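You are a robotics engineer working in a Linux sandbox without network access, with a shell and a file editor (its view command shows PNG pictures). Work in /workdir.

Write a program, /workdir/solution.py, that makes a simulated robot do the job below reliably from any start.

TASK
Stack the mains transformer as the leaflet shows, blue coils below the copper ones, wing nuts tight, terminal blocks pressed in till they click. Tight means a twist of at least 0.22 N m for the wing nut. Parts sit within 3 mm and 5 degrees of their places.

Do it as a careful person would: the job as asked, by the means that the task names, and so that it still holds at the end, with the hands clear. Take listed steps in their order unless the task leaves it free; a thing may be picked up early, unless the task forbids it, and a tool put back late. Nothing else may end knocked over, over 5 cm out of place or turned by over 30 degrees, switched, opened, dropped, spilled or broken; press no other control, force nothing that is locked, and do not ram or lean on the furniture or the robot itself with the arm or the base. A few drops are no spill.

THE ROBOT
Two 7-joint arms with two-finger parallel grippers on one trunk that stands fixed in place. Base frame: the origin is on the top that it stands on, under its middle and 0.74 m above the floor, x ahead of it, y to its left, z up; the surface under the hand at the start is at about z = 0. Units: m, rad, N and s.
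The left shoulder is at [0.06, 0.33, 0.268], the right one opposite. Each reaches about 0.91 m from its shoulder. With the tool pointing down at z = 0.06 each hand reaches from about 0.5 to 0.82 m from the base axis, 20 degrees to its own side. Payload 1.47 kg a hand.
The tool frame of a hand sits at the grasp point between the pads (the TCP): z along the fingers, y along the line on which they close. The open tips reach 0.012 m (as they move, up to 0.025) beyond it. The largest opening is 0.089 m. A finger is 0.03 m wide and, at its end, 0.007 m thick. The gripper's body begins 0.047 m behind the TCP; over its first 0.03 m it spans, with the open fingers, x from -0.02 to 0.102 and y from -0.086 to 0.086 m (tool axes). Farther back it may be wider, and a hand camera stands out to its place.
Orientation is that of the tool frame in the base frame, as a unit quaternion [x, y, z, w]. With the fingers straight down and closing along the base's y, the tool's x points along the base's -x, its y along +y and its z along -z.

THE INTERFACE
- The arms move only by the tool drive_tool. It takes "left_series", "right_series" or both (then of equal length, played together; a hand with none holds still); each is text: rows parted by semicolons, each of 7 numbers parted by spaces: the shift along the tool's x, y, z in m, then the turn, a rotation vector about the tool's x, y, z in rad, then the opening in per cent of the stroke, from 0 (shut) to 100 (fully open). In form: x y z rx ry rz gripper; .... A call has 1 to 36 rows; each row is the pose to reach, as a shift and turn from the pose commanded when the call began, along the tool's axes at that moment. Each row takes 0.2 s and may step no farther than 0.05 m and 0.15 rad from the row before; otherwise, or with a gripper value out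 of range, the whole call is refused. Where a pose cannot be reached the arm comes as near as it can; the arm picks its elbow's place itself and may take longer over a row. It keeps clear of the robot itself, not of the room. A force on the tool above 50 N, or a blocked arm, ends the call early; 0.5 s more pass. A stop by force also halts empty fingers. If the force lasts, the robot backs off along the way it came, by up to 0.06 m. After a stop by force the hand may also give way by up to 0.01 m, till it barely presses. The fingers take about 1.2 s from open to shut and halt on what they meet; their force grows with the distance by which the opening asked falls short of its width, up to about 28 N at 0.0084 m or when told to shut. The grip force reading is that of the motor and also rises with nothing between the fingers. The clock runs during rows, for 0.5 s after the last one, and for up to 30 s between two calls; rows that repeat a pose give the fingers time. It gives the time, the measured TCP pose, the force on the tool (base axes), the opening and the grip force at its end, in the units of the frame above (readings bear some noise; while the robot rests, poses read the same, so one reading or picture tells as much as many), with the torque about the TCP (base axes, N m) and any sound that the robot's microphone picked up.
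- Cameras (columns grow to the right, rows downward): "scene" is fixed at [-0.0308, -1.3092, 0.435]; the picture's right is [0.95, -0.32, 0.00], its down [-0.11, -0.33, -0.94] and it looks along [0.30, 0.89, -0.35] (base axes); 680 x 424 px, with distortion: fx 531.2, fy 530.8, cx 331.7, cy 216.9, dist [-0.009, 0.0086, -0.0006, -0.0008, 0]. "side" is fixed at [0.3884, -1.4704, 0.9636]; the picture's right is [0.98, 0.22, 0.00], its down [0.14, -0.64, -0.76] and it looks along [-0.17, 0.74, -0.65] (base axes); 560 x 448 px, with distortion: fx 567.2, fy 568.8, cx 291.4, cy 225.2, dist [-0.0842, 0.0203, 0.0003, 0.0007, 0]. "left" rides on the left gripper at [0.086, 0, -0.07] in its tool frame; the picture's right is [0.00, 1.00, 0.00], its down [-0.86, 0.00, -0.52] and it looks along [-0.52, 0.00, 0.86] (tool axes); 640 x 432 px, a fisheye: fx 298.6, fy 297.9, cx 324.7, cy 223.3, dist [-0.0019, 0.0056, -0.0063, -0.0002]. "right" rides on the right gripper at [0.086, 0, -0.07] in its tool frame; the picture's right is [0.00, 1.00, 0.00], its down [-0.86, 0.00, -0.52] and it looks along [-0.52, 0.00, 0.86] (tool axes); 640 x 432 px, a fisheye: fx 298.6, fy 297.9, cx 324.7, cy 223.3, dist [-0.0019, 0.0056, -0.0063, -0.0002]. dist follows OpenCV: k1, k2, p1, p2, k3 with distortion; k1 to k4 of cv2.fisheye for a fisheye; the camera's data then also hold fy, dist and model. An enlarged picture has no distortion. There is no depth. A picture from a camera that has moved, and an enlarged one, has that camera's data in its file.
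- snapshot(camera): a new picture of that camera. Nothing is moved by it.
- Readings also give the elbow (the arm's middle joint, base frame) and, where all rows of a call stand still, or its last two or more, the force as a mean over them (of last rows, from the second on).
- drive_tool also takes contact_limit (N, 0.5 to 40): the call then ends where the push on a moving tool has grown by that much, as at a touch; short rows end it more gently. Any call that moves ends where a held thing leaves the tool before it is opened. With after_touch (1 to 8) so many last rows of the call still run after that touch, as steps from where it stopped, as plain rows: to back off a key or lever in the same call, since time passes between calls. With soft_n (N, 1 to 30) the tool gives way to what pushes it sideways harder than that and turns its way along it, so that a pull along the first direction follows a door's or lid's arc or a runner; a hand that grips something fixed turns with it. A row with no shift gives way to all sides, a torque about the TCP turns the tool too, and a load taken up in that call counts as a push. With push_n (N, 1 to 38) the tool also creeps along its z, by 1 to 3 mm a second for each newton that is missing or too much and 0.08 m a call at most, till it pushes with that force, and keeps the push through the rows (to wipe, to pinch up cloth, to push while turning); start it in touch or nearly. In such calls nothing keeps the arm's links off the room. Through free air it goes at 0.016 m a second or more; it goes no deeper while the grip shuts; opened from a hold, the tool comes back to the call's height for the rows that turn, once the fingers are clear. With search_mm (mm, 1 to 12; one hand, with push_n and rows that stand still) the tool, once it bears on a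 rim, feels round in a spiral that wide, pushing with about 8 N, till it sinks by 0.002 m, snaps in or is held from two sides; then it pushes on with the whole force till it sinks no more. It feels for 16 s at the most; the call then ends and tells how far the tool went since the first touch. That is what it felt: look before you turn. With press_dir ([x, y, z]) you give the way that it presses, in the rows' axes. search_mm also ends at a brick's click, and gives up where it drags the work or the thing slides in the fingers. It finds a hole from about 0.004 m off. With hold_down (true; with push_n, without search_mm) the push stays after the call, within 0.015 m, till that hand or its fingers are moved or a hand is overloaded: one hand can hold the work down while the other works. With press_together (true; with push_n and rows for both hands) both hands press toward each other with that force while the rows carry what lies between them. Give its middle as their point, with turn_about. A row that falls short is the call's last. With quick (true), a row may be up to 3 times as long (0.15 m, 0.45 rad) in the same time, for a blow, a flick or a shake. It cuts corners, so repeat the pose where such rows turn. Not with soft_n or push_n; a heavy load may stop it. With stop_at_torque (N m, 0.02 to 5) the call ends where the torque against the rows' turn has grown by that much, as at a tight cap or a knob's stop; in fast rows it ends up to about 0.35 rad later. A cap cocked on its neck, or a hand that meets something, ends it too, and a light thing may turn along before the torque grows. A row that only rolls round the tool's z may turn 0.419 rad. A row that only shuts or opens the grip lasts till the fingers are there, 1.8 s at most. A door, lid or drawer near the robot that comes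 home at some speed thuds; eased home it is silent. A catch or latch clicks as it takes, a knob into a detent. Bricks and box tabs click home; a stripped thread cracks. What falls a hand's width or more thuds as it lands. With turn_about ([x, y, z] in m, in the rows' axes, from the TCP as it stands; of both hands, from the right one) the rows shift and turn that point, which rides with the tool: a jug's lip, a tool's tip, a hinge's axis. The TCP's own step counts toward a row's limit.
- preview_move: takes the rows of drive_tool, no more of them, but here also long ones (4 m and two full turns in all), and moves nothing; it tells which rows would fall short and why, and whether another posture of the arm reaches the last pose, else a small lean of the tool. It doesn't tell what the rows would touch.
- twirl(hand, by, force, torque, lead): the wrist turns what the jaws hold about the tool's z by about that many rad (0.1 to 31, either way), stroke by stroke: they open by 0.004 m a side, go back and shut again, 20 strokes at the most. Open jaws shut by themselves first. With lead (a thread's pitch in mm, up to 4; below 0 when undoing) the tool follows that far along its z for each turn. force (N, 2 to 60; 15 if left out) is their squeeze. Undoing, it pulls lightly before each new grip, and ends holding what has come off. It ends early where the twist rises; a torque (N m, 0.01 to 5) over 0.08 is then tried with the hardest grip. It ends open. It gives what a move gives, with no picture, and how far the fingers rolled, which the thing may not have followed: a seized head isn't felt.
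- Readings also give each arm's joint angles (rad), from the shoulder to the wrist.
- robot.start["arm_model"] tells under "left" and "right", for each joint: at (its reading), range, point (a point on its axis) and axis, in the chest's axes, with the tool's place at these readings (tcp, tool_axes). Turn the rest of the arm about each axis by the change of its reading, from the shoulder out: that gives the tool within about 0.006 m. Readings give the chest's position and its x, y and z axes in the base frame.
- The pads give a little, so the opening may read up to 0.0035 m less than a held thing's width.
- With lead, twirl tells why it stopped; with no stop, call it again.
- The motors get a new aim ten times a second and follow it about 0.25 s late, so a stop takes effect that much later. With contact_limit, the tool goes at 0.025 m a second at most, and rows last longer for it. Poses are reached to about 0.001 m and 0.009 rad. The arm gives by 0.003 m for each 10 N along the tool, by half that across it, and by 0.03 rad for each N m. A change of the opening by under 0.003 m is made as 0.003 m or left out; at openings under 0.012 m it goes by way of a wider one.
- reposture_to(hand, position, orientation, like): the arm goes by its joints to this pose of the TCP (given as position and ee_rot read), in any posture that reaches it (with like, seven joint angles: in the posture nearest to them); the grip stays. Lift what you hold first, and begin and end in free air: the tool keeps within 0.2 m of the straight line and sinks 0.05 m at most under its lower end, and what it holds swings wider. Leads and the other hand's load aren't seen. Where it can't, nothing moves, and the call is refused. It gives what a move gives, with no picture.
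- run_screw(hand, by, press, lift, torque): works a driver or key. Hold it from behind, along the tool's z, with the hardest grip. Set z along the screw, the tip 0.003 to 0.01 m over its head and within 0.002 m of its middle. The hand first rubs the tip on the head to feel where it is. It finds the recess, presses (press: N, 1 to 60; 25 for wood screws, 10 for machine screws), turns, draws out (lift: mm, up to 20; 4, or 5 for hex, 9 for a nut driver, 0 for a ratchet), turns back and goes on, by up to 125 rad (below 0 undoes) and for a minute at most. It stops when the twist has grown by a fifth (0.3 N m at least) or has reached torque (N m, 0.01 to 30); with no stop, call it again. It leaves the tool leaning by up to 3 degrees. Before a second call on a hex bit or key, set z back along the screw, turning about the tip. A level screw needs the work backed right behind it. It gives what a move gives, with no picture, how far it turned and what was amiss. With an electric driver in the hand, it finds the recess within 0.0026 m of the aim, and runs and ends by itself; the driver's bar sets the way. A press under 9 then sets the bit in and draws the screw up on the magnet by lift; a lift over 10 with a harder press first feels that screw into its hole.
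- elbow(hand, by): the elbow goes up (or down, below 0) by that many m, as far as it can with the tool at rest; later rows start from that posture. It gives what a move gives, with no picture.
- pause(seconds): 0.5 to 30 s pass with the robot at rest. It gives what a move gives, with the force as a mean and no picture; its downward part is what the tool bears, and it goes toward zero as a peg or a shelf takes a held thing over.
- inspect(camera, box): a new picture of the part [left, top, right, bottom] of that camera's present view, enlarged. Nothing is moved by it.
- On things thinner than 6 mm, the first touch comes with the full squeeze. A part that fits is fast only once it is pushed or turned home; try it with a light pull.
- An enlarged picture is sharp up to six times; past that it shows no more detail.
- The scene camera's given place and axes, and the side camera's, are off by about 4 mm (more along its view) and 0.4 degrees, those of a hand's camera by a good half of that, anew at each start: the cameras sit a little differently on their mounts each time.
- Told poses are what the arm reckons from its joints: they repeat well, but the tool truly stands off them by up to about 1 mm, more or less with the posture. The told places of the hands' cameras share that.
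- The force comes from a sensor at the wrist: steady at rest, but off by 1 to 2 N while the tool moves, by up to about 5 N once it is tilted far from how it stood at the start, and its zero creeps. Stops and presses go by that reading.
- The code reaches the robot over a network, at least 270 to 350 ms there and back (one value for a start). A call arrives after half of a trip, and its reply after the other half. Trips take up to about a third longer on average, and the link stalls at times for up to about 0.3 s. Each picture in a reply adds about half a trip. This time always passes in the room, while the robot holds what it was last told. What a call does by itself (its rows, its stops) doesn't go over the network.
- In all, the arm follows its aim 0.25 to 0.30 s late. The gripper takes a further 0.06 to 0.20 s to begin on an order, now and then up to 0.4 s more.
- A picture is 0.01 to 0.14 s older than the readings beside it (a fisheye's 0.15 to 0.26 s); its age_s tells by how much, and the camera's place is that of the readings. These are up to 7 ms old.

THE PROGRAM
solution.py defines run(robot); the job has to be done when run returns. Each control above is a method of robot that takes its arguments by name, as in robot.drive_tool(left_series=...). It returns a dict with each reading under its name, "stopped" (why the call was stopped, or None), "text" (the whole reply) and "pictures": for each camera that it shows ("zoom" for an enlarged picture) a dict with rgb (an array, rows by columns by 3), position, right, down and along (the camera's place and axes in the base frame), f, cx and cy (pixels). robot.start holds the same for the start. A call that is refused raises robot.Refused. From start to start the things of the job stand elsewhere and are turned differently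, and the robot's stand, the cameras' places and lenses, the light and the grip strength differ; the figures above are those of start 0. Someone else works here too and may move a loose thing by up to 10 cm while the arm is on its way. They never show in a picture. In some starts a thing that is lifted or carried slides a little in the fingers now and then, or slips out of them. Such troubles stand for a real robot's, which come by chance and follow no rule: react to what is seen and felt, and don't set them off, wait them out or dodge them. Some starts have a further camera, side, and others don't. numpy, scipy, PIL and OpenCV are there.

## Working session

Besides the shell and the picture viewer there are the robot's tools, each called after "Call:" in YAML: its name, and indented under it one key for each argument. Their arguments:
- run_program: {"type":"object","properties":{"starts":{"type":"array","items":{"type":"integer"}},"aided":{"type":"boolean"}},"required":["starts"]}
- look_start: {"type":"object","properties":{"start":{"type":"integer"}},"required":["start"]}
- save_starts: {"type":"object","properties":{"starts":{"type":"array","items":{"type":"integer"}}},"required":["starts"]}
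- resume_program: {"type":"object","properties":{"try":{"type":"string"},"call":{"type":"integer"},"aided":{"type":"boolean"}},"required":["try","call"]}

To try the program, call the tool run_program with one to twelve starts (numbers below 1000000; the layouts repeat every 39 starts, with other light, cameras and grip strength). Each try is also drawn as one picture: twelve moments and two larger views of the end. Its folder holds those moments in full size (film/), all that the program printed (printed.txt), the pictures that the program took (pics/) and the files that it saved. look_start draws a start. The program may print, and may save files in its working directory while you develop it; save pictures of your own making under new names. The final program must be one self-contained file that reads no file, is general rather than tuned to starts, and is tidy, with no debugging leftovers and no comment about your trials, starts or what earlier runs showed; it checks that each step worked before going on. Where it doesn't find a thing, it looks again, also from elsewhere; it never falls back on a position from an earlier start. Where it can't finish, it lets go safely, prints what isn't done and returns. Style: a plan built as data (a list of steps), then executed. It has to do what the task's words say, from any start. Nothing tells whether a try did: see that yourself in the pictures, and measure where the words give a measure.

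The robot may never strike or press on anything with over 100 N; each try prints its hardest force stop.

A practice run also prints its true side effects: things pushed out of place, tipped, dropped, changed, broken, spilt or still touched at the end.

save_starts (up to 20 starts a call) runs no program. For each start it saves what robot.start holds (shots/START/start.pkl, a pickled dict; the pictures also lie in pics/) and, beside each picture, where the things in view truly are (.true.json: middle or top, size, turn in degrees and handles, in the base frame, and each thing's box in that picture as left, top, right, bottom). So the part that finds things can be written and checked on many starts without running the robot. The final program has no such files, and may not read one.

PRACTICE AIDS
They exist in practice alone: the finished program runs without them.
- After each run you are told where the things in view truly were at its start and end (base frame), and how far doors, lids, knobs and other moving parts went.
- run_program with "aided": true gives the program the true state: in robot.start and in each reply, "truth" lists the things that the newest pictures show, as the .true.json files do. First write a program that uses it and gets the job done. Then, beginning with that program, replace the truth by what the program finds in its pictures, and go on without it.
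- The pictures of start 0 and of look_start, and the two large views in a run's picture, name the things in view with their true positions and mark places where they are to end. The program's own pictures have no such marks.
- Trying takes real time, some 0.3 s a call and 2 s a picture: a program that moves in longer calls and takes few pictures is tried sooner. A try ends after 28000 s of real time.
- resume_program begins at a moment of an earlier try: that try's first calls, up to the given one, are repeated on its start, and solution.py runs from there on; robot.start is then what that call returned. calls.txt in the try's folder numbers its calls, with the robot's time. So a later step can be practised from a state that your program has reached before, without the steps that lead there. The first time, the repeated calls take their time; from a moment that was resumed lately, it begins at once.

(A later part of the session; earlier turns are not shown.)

```bash
cd /workdir && cat src/d_arm.py src/e_bench.py
```

```text
# ---------------------------------------------------------------- arms and hands

STROKE, EMPTY = 0.0887, 1.2 * MM
ROW_SHIFT, ROW_TURN, ROWS_A_CALL = 0.045, 0.135, 36
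JOINT_MARGIN, WRIST = 0.08, 0.25     # the wrist lies about that far behind the TCP
FAR = 30 * MM


def polar(poses, base):
    """Radius and bearing from an arm's base, height, bearing less heading, and lean."""
    x, y = poses[..., 0, 3] - base[0], poses[..., 1, 3] - base[1]
    bearing = np.arctan2(y, x)
    twist = wrapped(bearing - heading_of(poses))
    return np.stack([np.hypot(x, y), bearing, poses[..., 2, 3], twist, lean_of(poses)], -1)


def heading_of(poses):
    return np.arctan2(poses[..., 0, 1], -poses[..., 1, 1])


def lean_of(poses):
    return np.arctan2(poses[..., 2, 0], -poses[..., 2, 2])


def from_polar(place, base):
    radius, bearing, height, twist, lean = place
    position = (base[0] + radius * math.cos(bearing), base[1] + radius * math.sin(bearing), height)
    return tool_pose(position, bearing - twist, lean)


class Arm:
    """The joints of one arm, to judge beforehand which poses it reaches in comfort."""

    def __init__(self, model, chest):
        axes, points = np.array(model["axis"]) @ chest[:3, :3].T, to_world(chest, np.array(model["point"]))
        self.at, self.base, self.hand_side = np.array(model["at"]), points[0], round(axes[0, 2])
        self.low, self.high = (np.array(model["range"]) + (JOINT_MARGIN, -JOINT_MARGIN)).T
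        self.tool = chest @ make_pose(np.transpose(model["tool_axes"]), model["tcp"])
        self.axes, self.points = np.c_[axes, np.zeros(7)], np.c_[points, np.ones(7)]
        self.screws = np.zeros((7, 4, 4))
        self.screws[:, :3, :3] = np.cross(np.eye(3), axes[:, None])
        self.screws[:, :3, 3] = np.cross(points, axes)

    def forward(self, joints):
        """Tool poses, and each joint's axis and a point on it."""
        frames, axes, points = np.tile(np.eye(4), (len(joints), 1, 1)), [], []
        for k, screw in enumerate(self.screws):
            axes.append(frames[:, :3] @ self.axes[k])
            points.append(frames[:, :3] @ self.points[k])
            angle = (joints[:, k] - self.at[k])[:, None, None]
            frames = frames @ (np.eye(4) + np.sin(angle) * screw + (1 - np.cos(angle)) * (screw @ screw))
        return frames @ self.tool, np.stack(axes, 1), np.stack(points, 1)

    def solve(self, poses):
        """Joint angles for the poses, and a cost that grows near the limits (inf: out of reach)."""
        place = polar(poses @ shift(z=-WRIST), self.base)
        joints = np.tile([0.0, 0.2, 0.0, 2.0, 0.0, 1.0, 0.0], (len(poses), 1))
        joints[:, 0], joints[:, 6] = self.hand_side * place[:, 1], self.hand_side * place[:, 3]
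        freedom = np.array([1, 1, 0.25, 1, 1, 1, 1])
        for _ in range(24):
            tools, axes, points = self.forward(joints)
            turns = Rotation.from_matrix(poses[:, :3, :3] @ tools[:, :3, :3].swapaxes(1, 2)).as_rotvec()
            miss = np.c_[poses[:, :3, 3] - tools[:, :3, 3], 0.3 * turns]
            rates = np.dstack([np.cross(axes, tools[:, None, :3, 3] - points), 0.3 * axes]) * freedom[:, None]
            step = (rates @ np.linalg.solve(rates.swapaxes(1, 2) @ rates + 2e-4 * np.eye(6), miss[..., None]))[..., 0]
            step /= np.maximum(1, abs(step).max(1, keepdims=True) / 0.35)
            joints = np.clip(joints + step * freedom, self.low, self.high)
        room = np.minimum(joints - self.low, self.high - joints).min(1)
        stretch = np.linalg.norm(points[:, 5] - self.base, axis=1)
        cost = (0.6 * np.clip(1 - room / 0.3, 0, 1) + np.clip((stretch - 0.6) / 0.04, 0, 2)
                + 0.3 * abs(joints[:, 2]) + 0.2 * joints[:, 4] ** 2 + 0.03 * joints[:, 6] ** 2)
        return joints, np.where((np.linalg.norm(miss, axis=1) < 1.5 * MM) & (stretch < 0.643), cost, np.inf)

    def link_balls(self, joints):
        """Balls (x, y, z, radius) round the wrist and forearm."""
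        points = self.forward(joints)[2]
        shares = np.array([0.0, 0.25, 0.5])[:, None]
        middles = points[:, None, 5] * (1 - shares) + points[:, None, 3] * shares
        return np.dstack([middles, np.full(middles.shape[:2], (0.085, 0.07, 0.075))])


def tip_balls(opening):
    """Balls (x, y, z, radius) that fill the finger tips, in the tool frame."""
    y, tip = opening / 2 / MM, tip_reach(opening) / MM
    half = [(x, y + out, tip - 1.2, 1.2) for x in (-14.3, -7, 0, 7, 14.3) for out in (1.2, 5.8)]
    half += [(x, y + 3.5, tip - back, 3.5) for x in (-12, -4, 4, 12) for back in (6, 13)]
    return np.vstack([half, np.multiply(half, (1, -1, 1, 1))]) * MM


def hand_balls(opening):
    """Balls that fill fingers, body and camera."""
    y, tip = opening / 2 / MM, tip_reach(opening) / MM
    half = [(x, y + 3.5, tip - back, 3.5) for x in (-12, 12) for back in (22, 31, 40)]
    half += [(x, y + 7, tip - back, 7) for x in (-4, 4) for back in (21, 32, 43)]
    half += [(x, y + out, tip - back, 13) for x in (-3, 3) for out, back in ((12, 53), (24, 65), (36, 79))]
    half += [(x, y, -53, 6) for x in (-15.5, -5, 5, 15.5) for y in (4, 12, 21, 31)]
    half += [(0, 11, -68, 20), (0, 32, -68, 20), (0, 26, -95, 28), (0, 15, -140, 40),
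             (-42, 10, -105, 16), (-42, 10, -122, 16)]
    middle = [(93, 0, -83, 25), (50, 0, -122, 12), (64, 0, -112, 12), (78, 0, -103, 12),
              (0, 0, -190, 54), (0, 0, -255, 78)]
    return np.vstack([tip_balls(opening), np.vstack([half, np.multiply(half, (1, -1, 1, 1)), middle]) * MM])


def load_balls(shape):
    """Balls that fill a carried part, in its own frame."""
    radius = max(shape.half_sizes.min(), 7 * MM)
    ticks = [np.linspace(-1, 1, math.ceil(half / radius)) * max(half - radius, 0) for half in shape.half_sizes]
    return np.array([(*middle, 1.3 * radius) for middle in itertools.product(*ticks)])


def moved_balls(poses, balls):
    middles = balls[..., :3] @ poses[..., :3, :3].swapaxes(-1, -2) + poses[..., None, :3, 3]
    return np.concatenate([middles, np.broadcast_to(balls[..., 3:], (*middles.shape[:-1], 1))], -1)


def clearance(balls, things, above=-np.inf, below=np.inf):
    """The least distance, up to FAR, of each set of balls from the solids whose tops lie in a range."""
    gaps = np.full(balls.shape[:-1], FAR)
    for thing in things:
        solids = thing.shape.solids
        tops = to_world(thing.pose, solids[:, :3])[:, 2] + solids[:, 3:6] @ abs(thing.pose[2, :3])
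        solids = solids[(tops > above) & (tops <= below)]
        if len(solids):
            local = to_local(thing.pose, balls[..., :3])
            reach = balls[..., 3:] + FAR
            near = ((local > (solids[:, :3] - solids[:, 3:6]).min(0) - reach)
                    & (local < (solids[:, :3] + solids[:, 3:6]).max(0) + reach)).all(-1)
            gaps[near] = np.minimum(gaps[near], distance_to(solids, local[near]) - balls[near][:, 3])
    return gaps.min(-1)


def between(start, end, shift_step=ROW_SHIFT, turn_step=ROW_TURN):
    """Evenly spaced poses after start up to end."""
    twist = to_twist(inverse(start) @ end)
    count = max(1, math.ceil(np.linalg.norm(twist[:3]) / shift_step - 1e-6),
                math.ceil(np.linalg.norm(twist[3:]) / turn_step - 1e-6))
    return [start @ from_twist(twist * k / count) for k in range(1, count + 1)]


class Hand:
    """One arm with its gripper and camera.

    Rows count from the commanded pose, which the robot does not tell and reaches with some
    scatter. It is kept as aim: the sum of the rows, drawn toward the readings.
    """

    def __init__(self, robot, name):
        self.robot, self.name = robot, name
        start = robot.start
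        self.arm = Arm(start["arm_model"][name], make_pose(np.transpose(start["chest axes"]), start["chest position"]))
        self.mount_error, self.calibrated = np.eye(4), False
        self.load, self.heard = None, ""
        self.gripped = self.in_hand = np.eye(4)     # the load in the tool frame: as gripped, as last seen
        self.read(start)
        self.asked, self.empty = self.opening, EMPTY    # the opening asked for, and that under which the load is gone
        self.lens = Picture(start["pictures"][name], self)

    def read(self, reply, aim=None, trust=0.35):
        self.pose = make_pose(Rotation.from_quat(reply[self.name + "_ee_rot"]).as_matrix(),
                              reply[self.name + "_position"])
        self.aim = self.pose if aim is None else aim @ from_twist(trust * to_twist(inverse(aim) @ self.pose))
        self.opening = reply[self.name + "_opening"]
        self.joints = np.array(reply[self.name + "_joint angles"])
        self.force = np.array(reply[self.name + "_ft_force"])
        self.torque = np.array(reply[self.name + "_wrist_torque"])
        self.heard += str(reply.get("heard", ""))
        if self.load:
            self.load.pose = self.pose @ self.in_hand

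    @property
    def clicked(self):
        """Whether a push fit has been heard to go home, and not to come out again."""
        return max(self.heard.rfind("snap"), self.heard.rfind("click")) > self.heard.rfind("pop")

    def series(self, poses):
        share = float(np.clip(100 * self.asked / STROKE, 0, 100))
        rows = np.array([to_twist(inverse(self.aim) @ pose) for pose in poses])
        for before, row in zip(rows, rows[1:]):
            if np.linalg.norm(row[3:] - before[3:]) > math.pi:
                row[3:] -= 2 * math.pi * unit(row[3:])
        return {self.name + "_series": ";".join(" ".join(f"{v:.5f}" for v in (*row, share)) for row in rows)}

    def drive(self, rows, trust=0.35, **options):
        """Plays the poses as rows, and tells why the robot stopped early, if it did."""
        reply = self.robot.drive_tool(**self.series(rows), **options)
        short = any("out of reach" in key for key in reply)
        self.read(reply, None if short or reply["stopped"] or "push_n" in options else rows[-1], trust)
        self.check_load(reply)
        if short:
            raise OutOfReach(f"the {self.name} arm fell short")
        return reply["stopped"]

    def check_load(self, reply):
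        if self.load and self.opening < self.empty:
            raise Lost(f"the {self.load.kind} slipped from the fingers")
        if self.load and "left the tool" in str(reply["stopped"]):
            for _ in range(2):
                self.set_fingers(self.asked)
            raise Blocked(f"the {self.load.kind} has shifted in the fingers")

    def reposture(self, pose):
        """Goes by the joints to a plain posture at the pose, and tells whether the robot would."""
        try:
            reply = self.robot.reposture_to(hand=self.name, position=pose[:3, 3].tolist(),
                                            orientation=Rotation.from_matrix(pose[:3, :3]).as_quat().tolist(),
                                            like=self.arm.solve(pose[None])[0][0].tolist())
        except self.robot.Refused:
            return False
        self.read(reply)
        self.check_load(reply)
        return True

    def follow(self, poses):
        """Moves through free air along the poses."""
        rows = [row for a, b in zip([self.aim, *poses], poses) for row in between(a, b)]
        while rows:
            rows = between(self.aim, rows[0])[:-1] + rows + rows[-1:] * (len(rows) < ROWS_A_CALL)
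            way = [self.aim, *rows[:ROWS_A_CALL]]
            if self.drive(way[1:], 0.35 if len(rows) < 5 else 0.8):
                reached = np.argmin([np.linalg.norm(row - self.pose) for row in way])
                self.drive(between(self.aim, way[max(reached - 2, 0)]))
                raise Blocked(f"the {self.name} arm met something on its way")
            rows = rows[ROWS_A_CALL:]

    def lower(self, pose, limit, step, way=UP):
        """Comes straight down to the pose until the push grows by limit; tells how far short of it that was."""
        height = (self.aim - pose)[:3, 3] @ way
        top = raised(pose, height, way)
        rows = between(self.aim, top, 1 * MM, 0.02) + between(top, pose, max(step, height / 24))
        stopped = self.drive(rows[-ROWS_A_CALL:], 0.1, contact_limit=limit)
        short = (self.pose - pose)[:3, 3] @ way
        if stopped and gap_between(self.pose, raised(pose, short, way)) < 1.5 * MM:
            self.aim = raised(pose, short, way)
        return short

    def sink(self, pose, limit, step):
        """Lowers again after each touch, for as long as that gains ground."""
        before, short = np.inf, self.lower(pose, limit, step)
        while 1.5 * MM < short < before - 0.6 * MM:
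            before, short = short, self.lower(pose, limit, step)
        return short

    def rise(self, height):
        self.follow([raised(self.aim, height)])

    def lift_elbow(self):
        """Long moves let the elbow drift to one side, where the joints soon reach their stops."""
        if abs(self.joints[2]) > 0.7:
            with contextlib.suppress(self.robot.Refused):
                self.read(self.robot.elbow(hand=self.name, by=0.2), self.aim, 0.0)

    def roll(self, axis, angle, step, descent=0.0, **options):
        """Turns clockwise about the upright through the point axis, sinking by descent."""
        shares = np.linspace(0, 1, 1 + min(math.ceil(abs(angle) / step), ROWS_A_CALL))[1:]
        return self.drive([shift(*axis[:2], -descent * share) @ turn(Z, -angle * share) @ shift(*-axis[:2]) @ self.aim
                           for share in shares], **options)

    def arc_to(self, end, bulge):
        """Poses that swing the wrist round the arm's base. For a wide turn the tool hangs straight
        on the way, since turning it while it leans can wind the wrist up against its stops."""
        ends = np.array([tool_pose(pose[:3, 3], heading_of(pose), lean_of(pose)) for pose in (self.pose, end)])
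        first, last = polar(ends @ shift(z=-WRIST), self.arm.base)
        first[2], last[2] = ends[:, 2, 3]
        if abs(first[3]) > 2 and first[3] * self.arm.hand_side * self.joints[6] < 0:
            first[3] -= math.copysign(2 * math.pi, first[3])
        corners = np.array([first[3:], (first[3], 0), (last[3], 0), last[3:]])
        corners = corners if abs(last - first)[3] > 0.7 else corners[[0, -1]]
        turned = np.cumsum(np.r_[0, abs(np.diff(corners, axis=0)).max(1) + 1e-6])
        change = abs(last - first)
        shares = np.linspace(0, 1, 2 + int(max(change[0] / 0.03, change[1] * max(first[0], last[0]) / 0.03,
                                               turned[-1] / 0.12)))
        places = first + shares[:, None] * (last - first)
        places[:, 0] += bulge * np.sin(math.pi * shares) ** 0.5
        places[:, 3:] = np.transpose([np.interp(shares * turned[-1], turned, column) for column in corners.T])
        poses = np.array([from_polar(place, self.arm.base) for place in places]) @ shift(z=WRIST)
        poses[:, 2, 3] = places[:, 2]
        return poses

    def would_reach(self, poses):
        poses = poses[::-1][::1 + len(poses) // ROWS_A_CALL][::-1]
        return "fall short" not in self.robot.preview_move(**self.series(poses))["text"]

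    def set_fingers(self, opening):
        self.asked = min(opening, STROKE)
        self.drive([self.aim] * 2, 0.0)

    def snapshot(self):
        return Picture(self.robot.snapshot(camera=self.name)["pictures"][self.name], self)

    def zoom(self, point, size):
        """An enlarged picture that spans size at the point."""
        point = to_world(self.lens.tool @ inverse(self.pose), point)
        height, width = self.lens.image.shape[:2]
        half = int(np.clip(size / 2 / self.lens.pixel_size(point), 45, 170))
        column, row = np.clip(self.lens.project(point), half, (width - half, height - half)).astype(int).tolist()
        box_asked = [column - half, row - half, column + half, row + half]
        return Picture(self.robot.inspect(camera=self.name, box=box_asked)["pictures"]["zoom"], self)

    def balls(self):
        """Balls round the hand and what it carries, in the tool frame."""
        own = hand_balls(max(self.opening, self.asked))
        return np.vstack([own, moved_balls(self.in_hand, load_balls(self.load.shape))]) if self.load else own


# ---------------------------------------------------------------- what lies on the bench

# For each kind: how many there are, and the heights (mm) of what it may be laid out on.
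KIT = {"board": (1, [0]), "bar": (1, [12]), "spacer": (4, [17]), "blue coil": (2, [0]), "copper coil": (2, [0]),
       "sleeve": (2, [10]), "washer": (2, [18]), "yoke": (1, [0]), "terminal": (2, [0, 10]), "nut": (2, [0, 10])}
LANDMARKS = ("bar", "spacer", "blue coil")
BENCH_HALF_WIDTH, SMALL = 0.56, 40 * MM
FOUND_SUPPORT, FOUND_COLOUR = 0.4, 0.45


def overlap(one, other):
    return np.concatenate([np.maximum(one[:2], other[:2]), np.minimum(one[2:], other[2:])])


def square_about(pose, half):
    return np.concatenate([pose[:2, 3] - half, pose[:2, 3] + half])


def distinct(things):
    """The things by falling score, less those that lie within a better one."""
    kept = []
    for thing in sorted(things, key=lambda thing: -thing.score):
        if all(gap_between(thing.pose, other.pose) > min(thing.shape.radius, 20 * MM) for other in kept):
            kept.append(thing)
    return kept


class Bench:
    """The things that have been found, and where."""

    def __init__(self):
        self.things = [Thing("robot", np.eye(4))]
        self.fitted = {}        # the parts that are in place, with their seats
        self.room = Thing("room", np.eye(4))
        self.area = np.array([-0.05, -1.05, 0.7, 0.7])

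    def of_kind(self, kind):
        return [thing for thing in self.things if thing.kind == kind]

    def loose(self, kind):
        return [thing for thing in self.of_kind(kind) if thing not in self.fitted]

    def besides(self, *left_out):
        return [thing for thing in self.things if thing not in left_out]

    def covers(self, pose):
        return (pose[:2, 3] > self.area[:2]).all() and (pose[:2, 3] < self.area[2:]).all()

    def obstacles(self, hand, *left_out):
        return self.besides(*left_out) + [self.room, Thing("parked arm", shift(hand.arm.base[0], -hand.arm.base[1]))]

    def floor_under(self, point):
        """The height of the highest low top of a holder under the point."""
        column = np.array([(point[0], point[1], z) for z in np.arange(40, -1, -1) * MM])
        gaps = np.min([distance_to(thing.shape.solids, to_local(thing.pose, column))
                       for thing in self.things if not thing.shape.grips], 0)
        return float(column[gaps < 0.5 * MM, 2].max(initial=0.0))

    def judged(self, kind, pose, picture):
        pose = refine(SHAPES[kind], pose, [picture], self.things, reach=3 * MM)
        return Thing(kind, pose, support(SHAPES[kind], pose, [picture], self.things))

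    def candidates(self, kind, floor, picture):
        """Things of the kind in the picture, laid out on the floor: the bench, their own holder or the board."""
        shape, strip = SHAPES[kind], picture.camera[1, 3] + np.array([-9, -0.22, 9, 0.22])
        area = overlap(overlap(self.area, picture.footprint()), strip)
        for board in self.of_kind("board") if floor and not shape.holder else []:
            area = overlap(area, square_about(board.pose, board.shape.radius))
        for pose in detect(kind, floor, picture, area, self.things, 8) if min(area[2:] - area[:2]) > 0.02 else []:
            borne = shape.holder or bool(floor) == bool(self.floor_under(pose[:3, 3]))
            if borne and face_colour(shape, pose, picture, self.things) > FOUND_COLOUR / 2:
                thing = self.judged(kind, pose, picture)
                if thing.score > FOUND_SUPPORT and face_colour(shape, thing.pose, picture, self.things) > FOUND_COLOUR:
                    yield thing

    def find(self, kind, count, pictures, floors):
        """The likeliest things of the kind, as they are laid out on one of the floors."""
        found = distinct([thing for picture in pictures * bool(count) for floor in floors
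                          for thing in self.candidates(kind, floor * MM, picture)])[:count + 4]
        for thing in found:
            views = [self.judged(kind, thing.pose, picture).score for picture in pictures
                     if picture.shows(thing, self.things)]
            thing.score = float(np.mean([thing.score, *views]))
        return [thing for thing in distinct(found)[:count] if thing.score > FOUND_SUPPORT]

    def clash(self, shape, pose):
        """How much of a thing would lie within the bench or the known things."""
        def depths(points):
            gaps = [distance_to(thing.shape.solids, to_local(thing.pose, points)) for thing in self.things]
            return -np.min([points[:, Z], *gaps], 0)

        return (2 * np.mean(depths(to_world(pose, shape.edges[:, :3])) > 2.5 * MM)
                + np.average(depths(to_world(pose, shape.inner)) > 1.2 * MM, weights=shape.bulk))

    def weighed(self, kind, pose, pictures, play):
        """The thing, fitted to the pictures; it scores less where it is hidden, in other things or off colour."""
        shape = SHAPES[kind]
        pose = refine(shape, pose, pictures, self.things, play, reach=4 * MM)
        shown, in_all = (sum(len(picture.visible_edges(shape, pose, others)) for picture in pictures)
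                         for others in (self.things, []))
        clash = min(self.clash(shape, raised(pose, doubt)) for doubt in (0, 5 * pictures[0].pixel_size(pose[:3, 3])))
        known = any(np.linalg.norm((twin.pose - pose)[:3, 3]) < 11 * MM for twin in self.of_kind(kind))
        off_colour = max(FOUND_COLOUR - body_colour(shape, pose, pictures, self.things), 0) * (shape.colour != "grey")
        score = support(shape, pose, pictures, self.things) * min(2.5 * shown / (in_all + 1), 1)
        return Thing(kind, pose, score - clash - known - off_colour)

    def guesses(self, kind, near, pictures):
        """Where a thing may have fallen or been moved to from the pose near, the likeliest first."""
        shape = SHAPES[kind]
        if shape.radius < SMALL:
            spots = busy_spots(kind, pictures, square_about(near, 0.2), self.things)
            found = [pose for spot in itertools.islice(spots, 6 if shape.colour == "grey" else 4)
                     for pose in search(kind, pictures, spot, [0.6 * shape.radius + 4 * MM] * 3, self.things, 2, 1.25)]
        else:
            found = search(kind, pictures, np.array([*near[:2, 3], 0.08]), (0.15, 0.15, 0.08), self.things, 8, 1.5)
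        things = [self.weighed(kind, pose, pictures, LOOSE) for pose in found]
        below = max((self.weighed(kind, raised(near, -drop), pictures, LOOSE)
                     for drop in np.arange(0, max(near[2, 3], MM), 6 * MM)), key=lambda each: each.score)
        return distinct([replace(below, score=below.score + 0.15), *things])

    def locate(self, kind, guess, pictures):
        """The best fit of a thing that may lie any way at all, near the guess."""
        def best_of(poses):
            return max((self.weighed(kind, pose, pictures, LOOSE) for pose in poses), key=lambda each: each.score)

        shape = SHAPES[kind]
        thing = best_of([guess, *search(kind, pictures, guess[:3, 3], [24 * MM] * 3, self.things, 4)])
        levers = np.r_[1, 1, 1, np.hypot(np.roll(shape.half_sizes, 1), np.roll(shape.half_sizes, 2))]
        for nudge in np.random.default_rng(0).normal(size=(40, 6)) * 3 * MM / levers:
            if thing.score < 0.9:
                thing = max(thing, best_of([thing.pose @ from_twist(nudge)]), key=lambda each: each.score)
        thing = best_of([thing.pose @ other for other in (np.eye(4), *shape.similar)])
        floor = floor_of(shape, thing.pose)
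        flat = self.weighed(kind, levelled(shape, thing.pose, floor), pictures, ON_TOP)
        if flat.score < thing.score - 0.04:
            return thing
        known = self.floor_under(flat.pose[:3, 3])
        return replace(flat, pose=levelled(shape, flat.pose, known if abs(floor - known) < 3 * MM else floor))

    def find_core(self, pictures):
        self.things += self.find("core", 1, pictures, [0])
        if not self.of_kind("core"):
            return False
        middle = self.of_kind("core")[0].pose[1, 3]
        self.room.pose = shift(y=middle)
        self.area[1::2] = middle - BENCH_HALF_WIDTH, middle + BENCH_HALF_WIDTH
        shape = SHAPES["leaflet"]
        near = [picture for picture in pictures if abs(picture.camera[1, 3] - middle) < 0.45]
        pose = sweep(shape, shift(0.51, middle) @ shape.rests[0].pose, near, [], (0.08, 0.25, 0, 0, 0, 0.2), 6 * MM)
        self.things.append(Thing("leaflet", refine(shape, pose, near, [], ON_TOP, reach=8 * MM)))
        return True

    def find_kit(self, kinds, pictures):
        """Looks for what is missing of the kinds, as they are laid out; tells whether all are there now."""
        for kind in kinds:
            shape, (count, floors) = SHAPES[kind], KIT[kind]
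            for thing in self.find(kind, count - len(self.of_kind(kind)), pictures, floors):
                self.things.append(thing)
                if shape.holder:
                    self.things.append(Thing(shape.holder, raised(thing.pose, -thing.pose[2, 3])))
            for board in self.of_kind("board"):
                if sum(side * np.sign(to_local(board.pose, thing.pose[:3, 3])[Y])
                       for name, side in (("sleeve", 1), ("washer", -1)) for thing in self.of_kind(name)) < 0:
                    board.pose = board.pose @ turn(Z, math.pi)
        return all(len(self.of_kind(kind)) == KIT[kind][0] for kind in kinds)

    def free_spots(self, thing, near):
        """Bare places on the bench for the thing, spread out, the best first."""
        xs, ys = np.arange(0.14, 0.52, 0.02), np.arange(self.area[1] + 0.1, self.area[3] - 0.1, 0.02)
        points = np.array(list(itertools.product(xs, ys, [5 * MM])))
        room = np.min([distance_to(t.shape.solids, to_local(t.pose, points)) for t in self.besides(thing)], 0)
        room -= thing.shape.radius
        cost = np.linalg.norm(points[:, :2] - near, axis=1) + 5 * np.clip(0.06 - room, 0, None)
        cost[room < 15 * MM] = np.inf
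        while np.isfinite(cost.min()):
            best = points[cost.argmin()]
            cost[np.linalg.norm(points - best, axis=1) < 0.09] = np.inf
            yield shift(best[0], best[1])
```

```bash
cd /workdir && cat dev/lg.sh dev/ld.sh; ls runs/039_start13/ | head -20; grep -v "^measure\|^LOAD" runs/039_start13/log.txt | tail -40 | cut -c1-220
```

```text
#!/bin/bash
# lg.sh RUN [startS]: log without drive lines and failed alternatives
grep -h -v -E '\] +\. |nut False s0.[0-5]' /workdir/runs/$(printf %03d $1)_${2:-*}/log.txt | cut -c1-150
#!/bin/bash
# ld.sh RUN FROM TO [startS]: all log lines of calls FROM..TO, shortened
awk -v a=$2 -v b=$3 '{c=substr($1,2)+0} c>=a && c<=b' /workdir/runs/$(printf %03d $1)_${4:-*}/log.txt | grep -v 'nut False s0.[0-5]' | sed -E 's/^\[([0-9]+) [0-9]+ [0-9]+s\] +/\1 /; s/ Q[-0-9.,]+ e[0-9]+/'"${Q:+&}"'/; s/stopped in row/stop/; s/: contact.*//; s/contact_limit/cl/; s/drive //' | cut -c1-${W:-150}
calls.txt
film
film.png
log.txt
pics
printed.txt
solution.py
v
[949 2287 2552s]    . drive r 14  (177.5 30.7 315.4 h-32 l-9) op 88.4 g0 F [-0.2, -0.3, 1.1] Tz -0.01 Q0.8,-0.4,0.3,2.2,0.3,1.3,1.6 e56  
[950 2287 2553s] SEARCH#184 terminal [150.    47.66   0.  ] 4 views
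[950 2287 2584s]   GUESSES ['152 45 -0 s-1.06']
[952 2311 2589s]    . drive r 7  (157.8 142.4 314.3 h-27 l-8) op 88.4 g0 F [-0.3, -0.3, 1.0] Tz -0.01 Q0.8,-0.0,0.5,1.8,0.2,1.3,1.7 e56  
[955 2320 2592s]    . drive r 36  (284.1 -607.1 354.9 h-65 l0) op 88.4 g0 F [0.0, -0.1, 1.0] Tz 0.0 Q-0.0,-0.5,-0.6,2.1,-0.3,1.5,0.5 e54  
[956 2322 2593s]    . drive r 7  (182.9 -647.1 360.0 h-69 l0) op 88.4 g0 F [-0.3, -0.2, 0.8] Tz 0.0 Q-0.2,-0.7,-0.7,2.1,-0.4,1.6,0.4 e52  
[958 2328 2594s]    . drive l 19  (267.4 309.5 319.5 h101 l0) op 88.8 g0 F [0.5, 0.8, 0.7] Tz 0.01 Q-0.8,-1.1,0.4,2.5,0.4,1.7,1.3 e44  
[961 2334 2596s]    . drive l 21  (299.9 290.6 334.6 h26 l26) op 88.8 g0 F [0.4, 1.3, 0.6] Tz -0.04 Q-0.3,-1.3,0.4,2.7,0.2,1.3,0.4 e40  
[964 2339 2599s]    . drive l 20  (296.2 252.5 420.1 h-48 l-0) op 88.8 g0 F [0.2, 0.8, 0.4] Tz 0.01 Q0.1,-0.7,0.1,2.1,0.1,1.8,-0.6 e52  
[967 2344 2601s]    . drive l 14  (256.4 250.1 314.9 h-123 l-9) op 88.8 g0 F [0.4, 1.1, 0.7] Tz 0.01 Q0.6,-1.0,0.0,2.5,-0.2,1.6,-1.6 e48  
[968 2344 2601s] SEARCH#185 terminal [150.   307.66   0.  ] 5 views
[968 2344 2655s]   GUESSES ['337 127 15 s-0.35', '257 139 15 s-0.56', '151 304 -0 s-0.70']
[970 2381 2662s]    . drive l 34  (168.3 -137.0 320.3 h34 l0) op 88.8 g0 F [0.4, 0.8, 0.6] Tz 0.01 Q-0.3,-0.3,1.5,1.8,0.3,1.4,1.7 e55  
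[972 2383 2664s]    . elbow l  {'hand': 'left', 'by': 0.2} (168.0 -136.9 320.1 h34 l0) op 88.8 g0 F [0.3, 0.9, 0.7] Tz 0.02 Q-0.3,-0.2,1.5,1.8,0.2,1.4,1.8 e56  {'left hand out of reach, approached as far as the arm can':
[974 2392 2666s]    . drive l 36  (301.7 595.9 353.0 h64 l-0) op 88.8 g0 F [0.4, 1.0, 0.6] Tz 0.01 Q-0.8,-0.4,-0.0,2.1,-0.0,1.5,0.3 e56  
[975 2394 2667s]    . drive l 8  (182.5 646.4 360.5 h69 l0) op 88.8 g0 F [0.4, 1.0, 0.5] Tz 0.01 Q-0.9,-0.5,-0.2,2.1,-0.1,1.5,0.1 e55  
[976 2396 2667s]    . elbow r  {'hand': 'right', 'by': 0.2} (183.0 -647.1 359.5 h-69 l-0) op 88.4 g0 F [-0.1, -0.1, 1.2] Tz -0.01 Q-0.6,-0.5,-0.5,2.1,-0.2,1.5,0.2 e55  {'right hand out of reach, approached as far as the 
[978 2404 2669s]    . drive r 36  (297.6 -250.8 334.4 h90 l-0) op 88.4 g0 F [-0.4, -0.2, 1.1] Tz -0.01 Q0.4,-0.8,-0.1,2.4,-0.0,1.5,-1.2 e51  
[979 2409 2670s]    . drive r 19  (161.2 -148.1 320.4 h167 l0) op 88.4 g0 F [-0.5, 0.1, 1.2] Tz -0.01 Q1.0,-1.0,0.0,2.5,0.0,1.6,-1.9 e48  
[982 2415 2673s]    . drive r 21  (193.1 -125.8 334.8 h93 l26) op 88.4 g0 F [-0.3, -0.1, 1.1] Tz -0.03 Q0.5,-1.1,0.1,2.6,0.4,1.4,-1.1 e44  
[985 2421 2675s]    . drive r 20  (225.3 -144.4 419.4 h18 l-0) op 88.4 g0 F [-0.3, -0.1, 1.1] Tz -0.02 Q-0.0,-0.8,0.4,2.1,0.3,1.9,0.0 e50  
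[988 2425 2677s]    . drive r 14  (211.4 -182.3 315.3 h-56 l-9) op 88.4 g0 F [-0.3, 0.1, 1.1] Tz -0.01 Q-0.4,-1.2,0.5,2.5,0.6,1.9,0.9 e42  
[989 2425 2677s] SEARCH#186 terminal [ 150.   -212.34    0.  ] 5 views
[989 2425 2717s]   GUESSES ['147 -214 0 s-0.93']
[991 2458 2725s]    . drive r 34  (427.3 -439.8 319.4 h94 l0) op 88.4 g0 F [-0.3, -0.1, 0.9] Tz -0.02 Q-0.1,-0.3,-0.2,2.1,-0.1,1.4,-1.9 e56  
[994 2463 2727s]    . drive r 16  (458.2 -462.3 334.2 h19 l26) op 88.4 g0 F [-0.5, -0.2, 0.5] Tz -0.03 Q-0.3,-0.5,-0.2,2.3,0.3,1.0,-0.9 e55  
[997 2468 2729s]    . drive r 19  (449.1 -499.3 420.7 h-56 l0) op 88.4 g0 F [-0.5, -0.1, 1.3] Tz -0.01 Q-0.4,-0.1,0.0,1.6,0.0,1.6,0.6 e56  
[1000 2473 2731s]    . drive r 14  (408.3 -497.1 314.6 h-130 l-9) op 88.4 g0 F [-0.1, -0.1, 1.1] Tz -0.02 Q-0.6,-0.3,0.1,2.1,0.2,1.3,1.7 e56  
[1001 2473 2732s] SEARCH#187 terminal [ 430.   -472.34    0.  ] 4 views
[1001 2473 2781s]   GUESSES ['289 -513 9 s-0.94', '430 -472 0 s-0.96']
[1003 2506 2788s]    . drive r 35  (195.9 -488.2 319.9 h57 l0) op 88.4 g0 F [-0.3, 0.0, 0.9] Tz -0.03 Q0.0,-1.1,-0.4,2.5,-0.4,1.7,-1.3 e44  
[1006 2512 2790s]    . drive r 21  (205.8 -525.1 335.1 h-18 l26) op 88.4 g0 F [-0.1, -0.1, 1.1] Tz -0.03 Q-0.5,-1.3,-0.4,2.6,-0.2,1.3,-0.4 e40  
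[1009 2518 2792s]    . drive r 20  (177.2 -548.3 419.4 h-92 l0) op 88.4 g0 F [-0.4, 0.0, 1.1] Tz -0.02 Q-0.9,-0.7,-0.1,2.1,-0.1,1.8,0.6 e52  
[1012 2522 2794s]    . drive r 14  (145.6 -522.9 315.2 h-166 l-9) op 88.4 g0 F [-0.3, -0.1, 1.0] Tz -0.02 Q-1.3,-1.0,0.0,2.5,0.1,1.6,1.6 e48  
[1013 2522 2795s] SEARCH#188 terminal [ 150.   -472.34    0.  ] 4 views
[1013 2522 2855s]   GUESSES ['286 -513 15 s0.07', '150 -472 0 s-1.07']
[1013 2522 2855s] TROUBLE in seek : a terminal is nowhere to be seen
[1013 2522 2855s]  > withdraw
[1015 2554 2862s]    . drive r 18  (182.9 -647.3 360.6 h-69 l-0) op 88.4 g0 F [-0.3, 0.1, 1.3] Tz -0.03 Q-0.8,-0.5,-0.3,2.1,-0.1,1.5,0.1 e55  
[1015 2554 2862s] END
```

```bash
cd /workdir && grep -n "LEG\|TROUBLE" runs/039_start13/log.txt | tail -22 | cut -c1-200; cat runs/039_start13/printed.txt | tail -12
```

```text
219:[259 592 618s] LEG copper coil (322.2 23.1 14.0 y60.3 t0.0) right w50 (322.2 23.1 23.7 h60 l-0) -> (407.6 -77.7 97.1 h7 l0) last 0.6s
241:[285 637 653s] LEG copper coil (147.7 -418.7 14.0 y44.6 t0.0) right w50 (151.1 -422.2 28.4 h-45 l-30) -> (342.4 -186.5 28.4 h-60 l-30) stop 7.3s
260:[304 680 673s] LEG copper coil (340.3 -182.7 14.0 y30.3 t0.0) left w50 (340.4 -182.7 23.6 h-60 l-0) -> (331.4 -87.0 96.7 h7 l0) last 0.5s
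284:[333 739 706s] LEG yoke (451.2 31.8 12.0 y33.3 t0.0) right w24 (451.2 31.8 26.7 h33 l-0) -> (369.8 -82.9 129.4 h7 l0) last 0.3s
306:[360 789 736s] LEG sleeve (440.6 -276.8 57.0 y-0.0 t0.0) right w15 (440.6 -276.8 110.8 h15 l0) -> (449.6 -71.5 133.3 h37 l-0) last 2.8s
328:[386 839 775s] LEG sleeve (434.4 -394.8 57.0 y0.0 t0.0) right w15 (434.4 -394.8 110.8 h-15 l0) -> (288.9 -93.0 132.1 h52 l0) last 1.7s
350:[412 891 815s] LEG bar (223.6 -66.4 16.0 y85.8 t0.0) right w30 (223.9 -61.6 38.2 h86 l-15) -> (374.1 -81.4 152.8 h7 l-15) last 1.7s
374:[438 942 854s] LEG washer (311.0 -269.3 19.5 y-0.0 t0.0) left w24 (311.0 -269.3 40.2 h-15 l0) -> (449.4 -71.4 157.0 h-38 l0) last 2.8s
398:[467 1002 898s] LEG washer (304.5 -389.0 19.5 y-0.0 t0.0) right w24 (304.5 -389.0 40.2 h-15 l0) -> (290.4 -93.1 157.2 h52 l0) last 0.9s
422:[496 1060 957s] LEG nut (453.5 -345.9 18.0 y50.0 t0.0) right w39 (455.2 -347.3 38.2 h-40 l-15) -> (446.6 -51.3 157.4 h-83 l75) last 14.9s
430:[505 1088 969s] TROUBLE in take : the nut lies a little differently
431:[505 1088 993s] LEG nut (451.0 -347.4 18.0 y52.2 t18.3) right w38 (455.0 -350.4 35.2 h-38 l-0) -> (444.5 -55.9 161.3 h-71 l90) last 24.2s
536:[612 1335 1328s] LEG nut (152.4 14.8 8.0 y-19.8 t0.0) right w39 (151.5 12.3 28.4 h70 l-15) -> (137.7 59.0 28.4 h-30 l-15) stop 91.9s
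562:[635 1417 1444s] LEG nut (142.5 59.6 8.0 y-119.6 t18.3) right w38 (138.2 62.1 25.1 h150 l-0) -> (283.9 -75.5 161.3 h-72 l90) last 80.3s
702:[777 1717 1763s] LEG terminal (419.2 -200.0 9.0 y-100.4 t0.0) left w28 (417.7 -199.8 25.8 h-10 l0) -> (439.2 59.0 25.8 h-60 l-0) stop 28.5s
712:[780 1729 1771s] TROUBLE in take : the terminal lies a little differently
713:[780 1729 1807s] LEG terminal (418.2 -200.9 9.0 y-108.8 t0.0) left w28 (416.7 -200.4 25.8 h-19 l-0) -> (439.2 59.0 25.8 h-60 l-0) stop 36.5s
745:[798 1771 1858s] LEG terminal (440.0 57.3 9.0 y30.7 t0.0) right w28 (430.3 73.7 27.2 h-59 l60) -> (426.4 -335.4 37.1 h-3 l-30) stop 20.8s
767:[817 1826 1891s] TROUBLE in swing : the terminal slipped from the fingers
786:[848 1917 2110s] LEG terminal (389.5 -155.1 9.0 y-139.1 t0.0) left w28 (388.5 -154.0 25.8 h-49 l-0) -> (439.2 59.0 25.8 h-60 l-0) stop 27.5s
820:[868 1977 2152s] TROUBLE in put : the terminal is not seen where it was put
897:[1013 2522 2855s] TROUBLE in seek : a terminal is nowhere to be seen
the nut lies a little differently; trying again
the terminal lies a little differently; trying again
the terminal slipped from the fingers; looking for it
the terminal is not seen where it was put; looking for it
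Stopped: a terminal is nowhere to be seen. Not done: terminal, terminal.
```

```bash
cd /workdir && Q=1 W=175 bash dev/ld.sh 39 812 872 start13
```

```text
812 . r 15 {'cl': 3} (430.3 74.5 31.2 h-60 l60) op 40.0 g0 F [0.3, -0.7, -0.7] Tz -0.02 Q1.1,1.0,0.1,1.2,-0.8,1.7,2.5 e37  
813 . r 5 {'cl': 2} (430.5 74.8 26.7 h-60 l60) op 40.0 g0 F [0.1, -0.4, -0.6] Tz -0.02 Q1.1,1.1,0.1,1.2,-0.8,1.7,2.5 e37  
814 . r 2  (430.5 74.9 27.0 h-60 l60) op 28.1 g26 F [0.0, -0.6, 0.2] Tz 0.0 Q1.1,1.1,0.1,1.2,-0.8,1.7,2.5 e37  
815 . r 2  (430.5 74.7 66.6 h-60 l60) op 28.1 g26 F [0.0, -0.8, -0.8] Tz 0.03 Q1.1,1.0,0.1,1.3,-0.8,1.7,2.5 e39  
815 > put
817 . r 36  (456.4 -272.1 112.7 h5 l-1) op 15.9 g0 F [0.1, -0.3, 0.0] Tz 0.01 Q0.4,-0.0,-0.2,2.4,-0.0,0.8,0.1 e56 stop 31 (right): the held thing left the tool; the commanded 
817 TROUBLE in swing : the terminal slipped from the fingers
818 . r 2  (456.5 -272.2 112.7 h5 l-1) op 33.3 g0 F [0.2, -0.5, -0.2] Tz 0.0 Q0.4,-0.0,-0.2,2.4,-0.0,0.8,0.1 e56  
819 . r 3  (456.4 -272.1 180.1 h5 l-1) op 33.3 g0 F [0.3, -0.3, 0.1] Tz 0.0 Q0.4,-0.2,-0.2,2.3,-0.0,1.0,0.1 e56  
819 > seek
821 . r 20  (432.3 -245.4 320.3 h123 l-0) op 88.4 g0 F [0.5, -0.4, 0.0] Tz 0.0 Q0.6,-0.4,-0.3,2.1,-0.1,1.4,-1.8 e56  
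824 . r 24  (469.4 -250.3 334.3 h49 l26) op 88.4 g0 F [0.2, -0.5, 0.0] Tz 0.01 Q0.5,-0.5,-0.3,2.3,0.2,1.0,-0.8 e55  
827 . r 19  (479.7 -287.3 419.8 h-26 l-0) op 88.4 g0 F [0.1, -0.6, 0.3] Tz 0.0 Q0.2,-0.1,-0.1,1.6,-0.0,1.6,0.6 e56  
830 . r 14  (443.5 -305.0 315.1 h-101 l-8) op 88.4 g0 F [0.0, -0.5, 0.0] Tz 0.0 Q0.1,-0.4,-0.1,2.2,0.1,1.3,1.7 e56  
831 SEARCH#160 terminal [ 449.86 -272.71   87.29] 4 views
831 GUESSES ['388 -156 11 s0.85', '452 -272 20 s-0.43']
833 . r 20  (184.5 -647.5 360.0 h-69 l-0) op 88.4 g0 F [0.2, -0.7, 0.3] Tz -0.01 Q-0.2,-0.7,-0.7,2.1,-0.4,1.6,0.4 e52  
835 . l 36  (436.4 -22.8 228.1 h60 l0) op 88.8 g0 F [-0.4, 0.3, 0.2] Tz 0.0 Q0.2,0.2,0.6,1.8,-0.1,1.1,1.9 e55  
836 . l 6  (359.2 -114.5 209.9 h58 l-0) op 88.8 g0 F [-0.1, 0.4, 0.1] Tz 0.0 Q0.4,0.3,0.7,1.8,-0.2,1.1,2.1 e54  
839 . l 17  (359.4 -113.5 210.2 h-16 l26) op 88.8 g0 F [-0.2, 0.5, 0.3] Tz -0.02 Q0.3,0.1,0.8,2.1,-0.6,0.7,1.2 e56  
841 . elbow l  {'hand': 'left', 'by': 0.2} (359.4 -113.5 210.2 h-16 l26) op 88.8 g0 F [-0.1, 0.3, 0.5] Tz -0.01 Q0.3,0.1,0.8,2.1,-0.6,0.7,1.2 e56  {'left hand out of reach, ap
843 . l 19  (359.8 -114.3 310.1 h-90 l-0) op 88.8 g0 F [-0.2, 0.4, 0.1] Tz 0.0 Q0.2,0.3,0.9,1.6,-0.3,1.4,-0.4 e54  
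845 . elbow l  {'hand': 'left', 'by': 0.2} (360.0 -114.1 310.0 h-90 l-0) op 88.8 g0 F [-0.2, 0.3, 0.2] Tz 0.01 Q0.5,0.2,0.6,1.6,-0.1,1.4,-0.5 e54  {'left hand out of reach, ap
847 . l 15  (360.0 -114.7 210.3 h-165 l-9) op 88.8 g0 F [-0.1, 0.6, 0.2] Tz -0.01 Q0.4,0.2,0.7,1.9,-0.3,1.1,-1.6 e54  
848 LOCATE#161 terminal guess (388.3 -156.4 10.7 y-136.7 t3.5) -> (389.5 -155.1 9.0 y-139.1 t0.0) slant 0 s0.69 4 views 43s None
848 LEG terminal (389.5 -155.1 9.0 y-139.1 t0.0) left w28 (388.5 -154.0 25.8 h-49 l-0) -> (439.2 59.0 25.8 h-60 l-0) stop 27.5s
850 . l 21  (389.1 -153.4 95.2 h-49 l0) op 40.3 g0 F [-0.1, 0.3, 0.1] Tz 0.0 Q0.7,0.5,0.3,1.7,-0.2,0.9,0.2 e49  
851 measure#162 terminal True s0.98 (389.2 -154.9 9.0 y-138.8 t0.0) moved [-0.23  0.19  0.  ] 0.3deg
851 measure#163 terminal True s0.67 (389.0 -154.6 9.0 y-138.8 t0.0) moved [-0.49  0.53  0.  ] 0.3deg
851 measure#164 terminal False s0.39 (389.5 -155.1 9.0 y-139.1 t0.0) moved [0. 0. 0.] 0.0deg
851 measure#165 terminal False s0.26 (389.5 -155.1 8.0 y-139.1 t0.0) moved [0. 0. 0.] 0.0deg
851 measure#166 terminal False s0.30 (389.5 -155.1 9.0 y40.9 t0.0) moved [0. 0. 0.] 0.0deg
851 measure#167 terminal False s0.52 (389.5 -155.1 8.0 y40.9 t0.0) moved [0. 0. 0.] 0.0deg
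851 measure#168 terminal True s0.73 (389.2 -154.9 9.0 y41.2 t0.0) moved [-0.23  0.21  0.  ] 0.3deg
851 measure#169 terminal False s0.37 (389.5 -155.1 9.0 y40.9 t0.0) moved [0. 0. 0.] 0.0deg
852 . l 2  (387.8 -153.9 71.1 h-49 l0) op 40.3 g0 F [-0.1, 0.2, 0.6] Tz 0.01 Q0.7,0.6,0.3,1.7,-0.2,0.9,0.3 e48  
853 . l 15 {'cl': 3} (388.2 -153.9 29.4 h-49 l0) op 40.3 g0 F [-0.2, 0.3, 0.3] Tz 0.01 Q0.7,0.7,0.3,1.7,-0.2,0.8,0.3 e47  
854 . l 5 {'cl': 2} (388.1 -153.8 26.3 h-49 l0) op 40.3 g0 F [-0.3, 0.4, 0.5] Tz 0.01 Q0.7,0.7,0.3,1.7,-0.2,0.8,0.3 e47  
855 . l 2  (388.0 -153.9 26.5 h-49 l0) op 28.1 g26 F [0.0, 0.6, 0.7] Tz 0.01 Q0.7,0.7,0.3,1.7,-0.2,0.8,0.3 e47  
856 . l 2  (387.4 -154.0 66.1 h-49 l0) op 28.1 g26 F [-0.2, 0.4, 0.0] Tz 0.0 Q0.7,0.6,0.3,1.7,-0.2,0.8,0.3 e48  
856 > put
858 . l 17  (443.2 58.4 82.3 h-60 l-1) op 28.1 g26 F [-10.4, 11.2, 39.6] Tz -0.21 Q0.4,0.2,0.2,2.2,-0.0,0.7,-0.4 e54  
859 LOAD#170 terminal held s1.05 [-0.06  0.39  0.  ] [ 0.12  0.3  -0.03]
860 . l 15 {'cl': 7} (443.6 58.3 82.2 h-60 l-0) op 28.1 g26 F [-0.4, 0.3, 0.4] Tz 0.0 Q0.4,0.2,0.2,2.2,-0.1,0.7,-0.4 e54 stop 6 (left)
861 . l 18 {'cl': 7} (441.2 58.5 78.1 h-60 l-0) op 28.1 g26 F [1.5, 0.0, 0.7] Tz 0.01 Q0.4,0.2,0.2,2.2,-0.1,0.7,-0.4 e54 stop 9 (left)
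862 . l 14 {'cl': 7} (441.1 58.7 78.0 h-60 l0) op 28.1 g26 F [1.0, 0.6, 1.4] Tz 0.0 Q0.4,0.2,0.2,2.2,-0.1,0.7,-0.4 e54 stop 5 (left)
863 . l 26 {'cl': 3} (440.3 59.4 78.8 h-60 l0) op 28.1 g26 F [3.0, -0.6, 0.1] Tz 0.02 Q0.4,0.2,0.2,2.2,-0.1,0.7,-0.4 e54 stop 3 (left)
864 . l 25 {'cl': 3} (440.5 59.2 78.4 h-60 l-0) op 28.1 g26 F [2.6, -0.5, 0.9] Tz 0.02 Q0.4,0.2,0.2,2.2,-0.1,0.7,-0.4 e54 stop 4 (left)
865 . l 2  (440.1 59.2 78.7 h-60 l-0) op 34.0 g0 F [2.7, -0.2, 0.6] Tz 0.01 Q0.4,0.2,0.2,2.2,-0.1,0.7,-0.4 e54  
866 . l 2  (438.6 59.2 113.3 h-60 l-0) op 34.0 g0 F [-0.1, 0.2, 0.4] Tz 0.0 Q0.4,0.2,0.2,2.2,-0.0,0.8,-0.4 e55  
867 . l 2  (438.9 59.1 112.9 h-60 l-0) op 52.2 g0 F [-0.2, 0.5, 0.2] Tz 0.01 Q0.4,0.2,0.2,2.2,-0.0,0.8,-0.4 e55  
868 measure#171 terminal False s-0.08 (440.0 57.7 9.0 y-150.0 t0.0) moved [0. 0. 0.] 0.0deg
868 measure#172 terminal False s-0.01 (440.0 57.7 9.0 y-150.0 t0.0) moved [0. 0. 0.] 0.0deg
868 measure#173 terminal False s-0.14 (440.0 57.7 9.0 y-150.0 t0.0) moved [0. 0. 0.] 0.0deg
868 measure#174 terminal False s-0.14 (440.0 57.7 8.0 y-150.0 t0.0) moved [0. 0. 0.] 0.0deg
868 measure#175 terminal False s-0.12 (440.0 57.7 9.0 y30.0 t0.0) moved [0. 0. 0.] 0.0deg
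868 measure#176 terminal False s-0.09 (440.0 57.7 8.0 y30.0 t0.0) moved [0. 0. 0.] 0.0deg
868 measure#177 terminal False s0.10 (440.0 57.7 9.0 y30.0 t0.0) moved [0. 0. 0.] 0.0deg
868 measure#178 terminal False s-0.03 (440.0 57.7 9.0 y30.0 t0.0) moved [0. 0. 0.] 0.0deg
868 TROUBLE in put : the terminal is not seen where it was put
868 > seek
870 . l 32  (182.3 646.0 360.6 h69 l0) op 52.2 g0 F [0.0, 0.5, 0.4] Tz 0.01 Q-0.5,-0.6,-0.5,2.1,-0.2,1.5,0.3 e54  
871 . elbow r  {'hand': 'right', 'by': 0.2} (184.6 -647.8 359.1 h-69 l-0) op 88.4 g0 F [-0.2, -0.8, 0.3] Tz -0.01 Q-0.7,-0.5,-0.4,2.1,-0.2,1.5,0.2 e55  {'right hand out of rea
```

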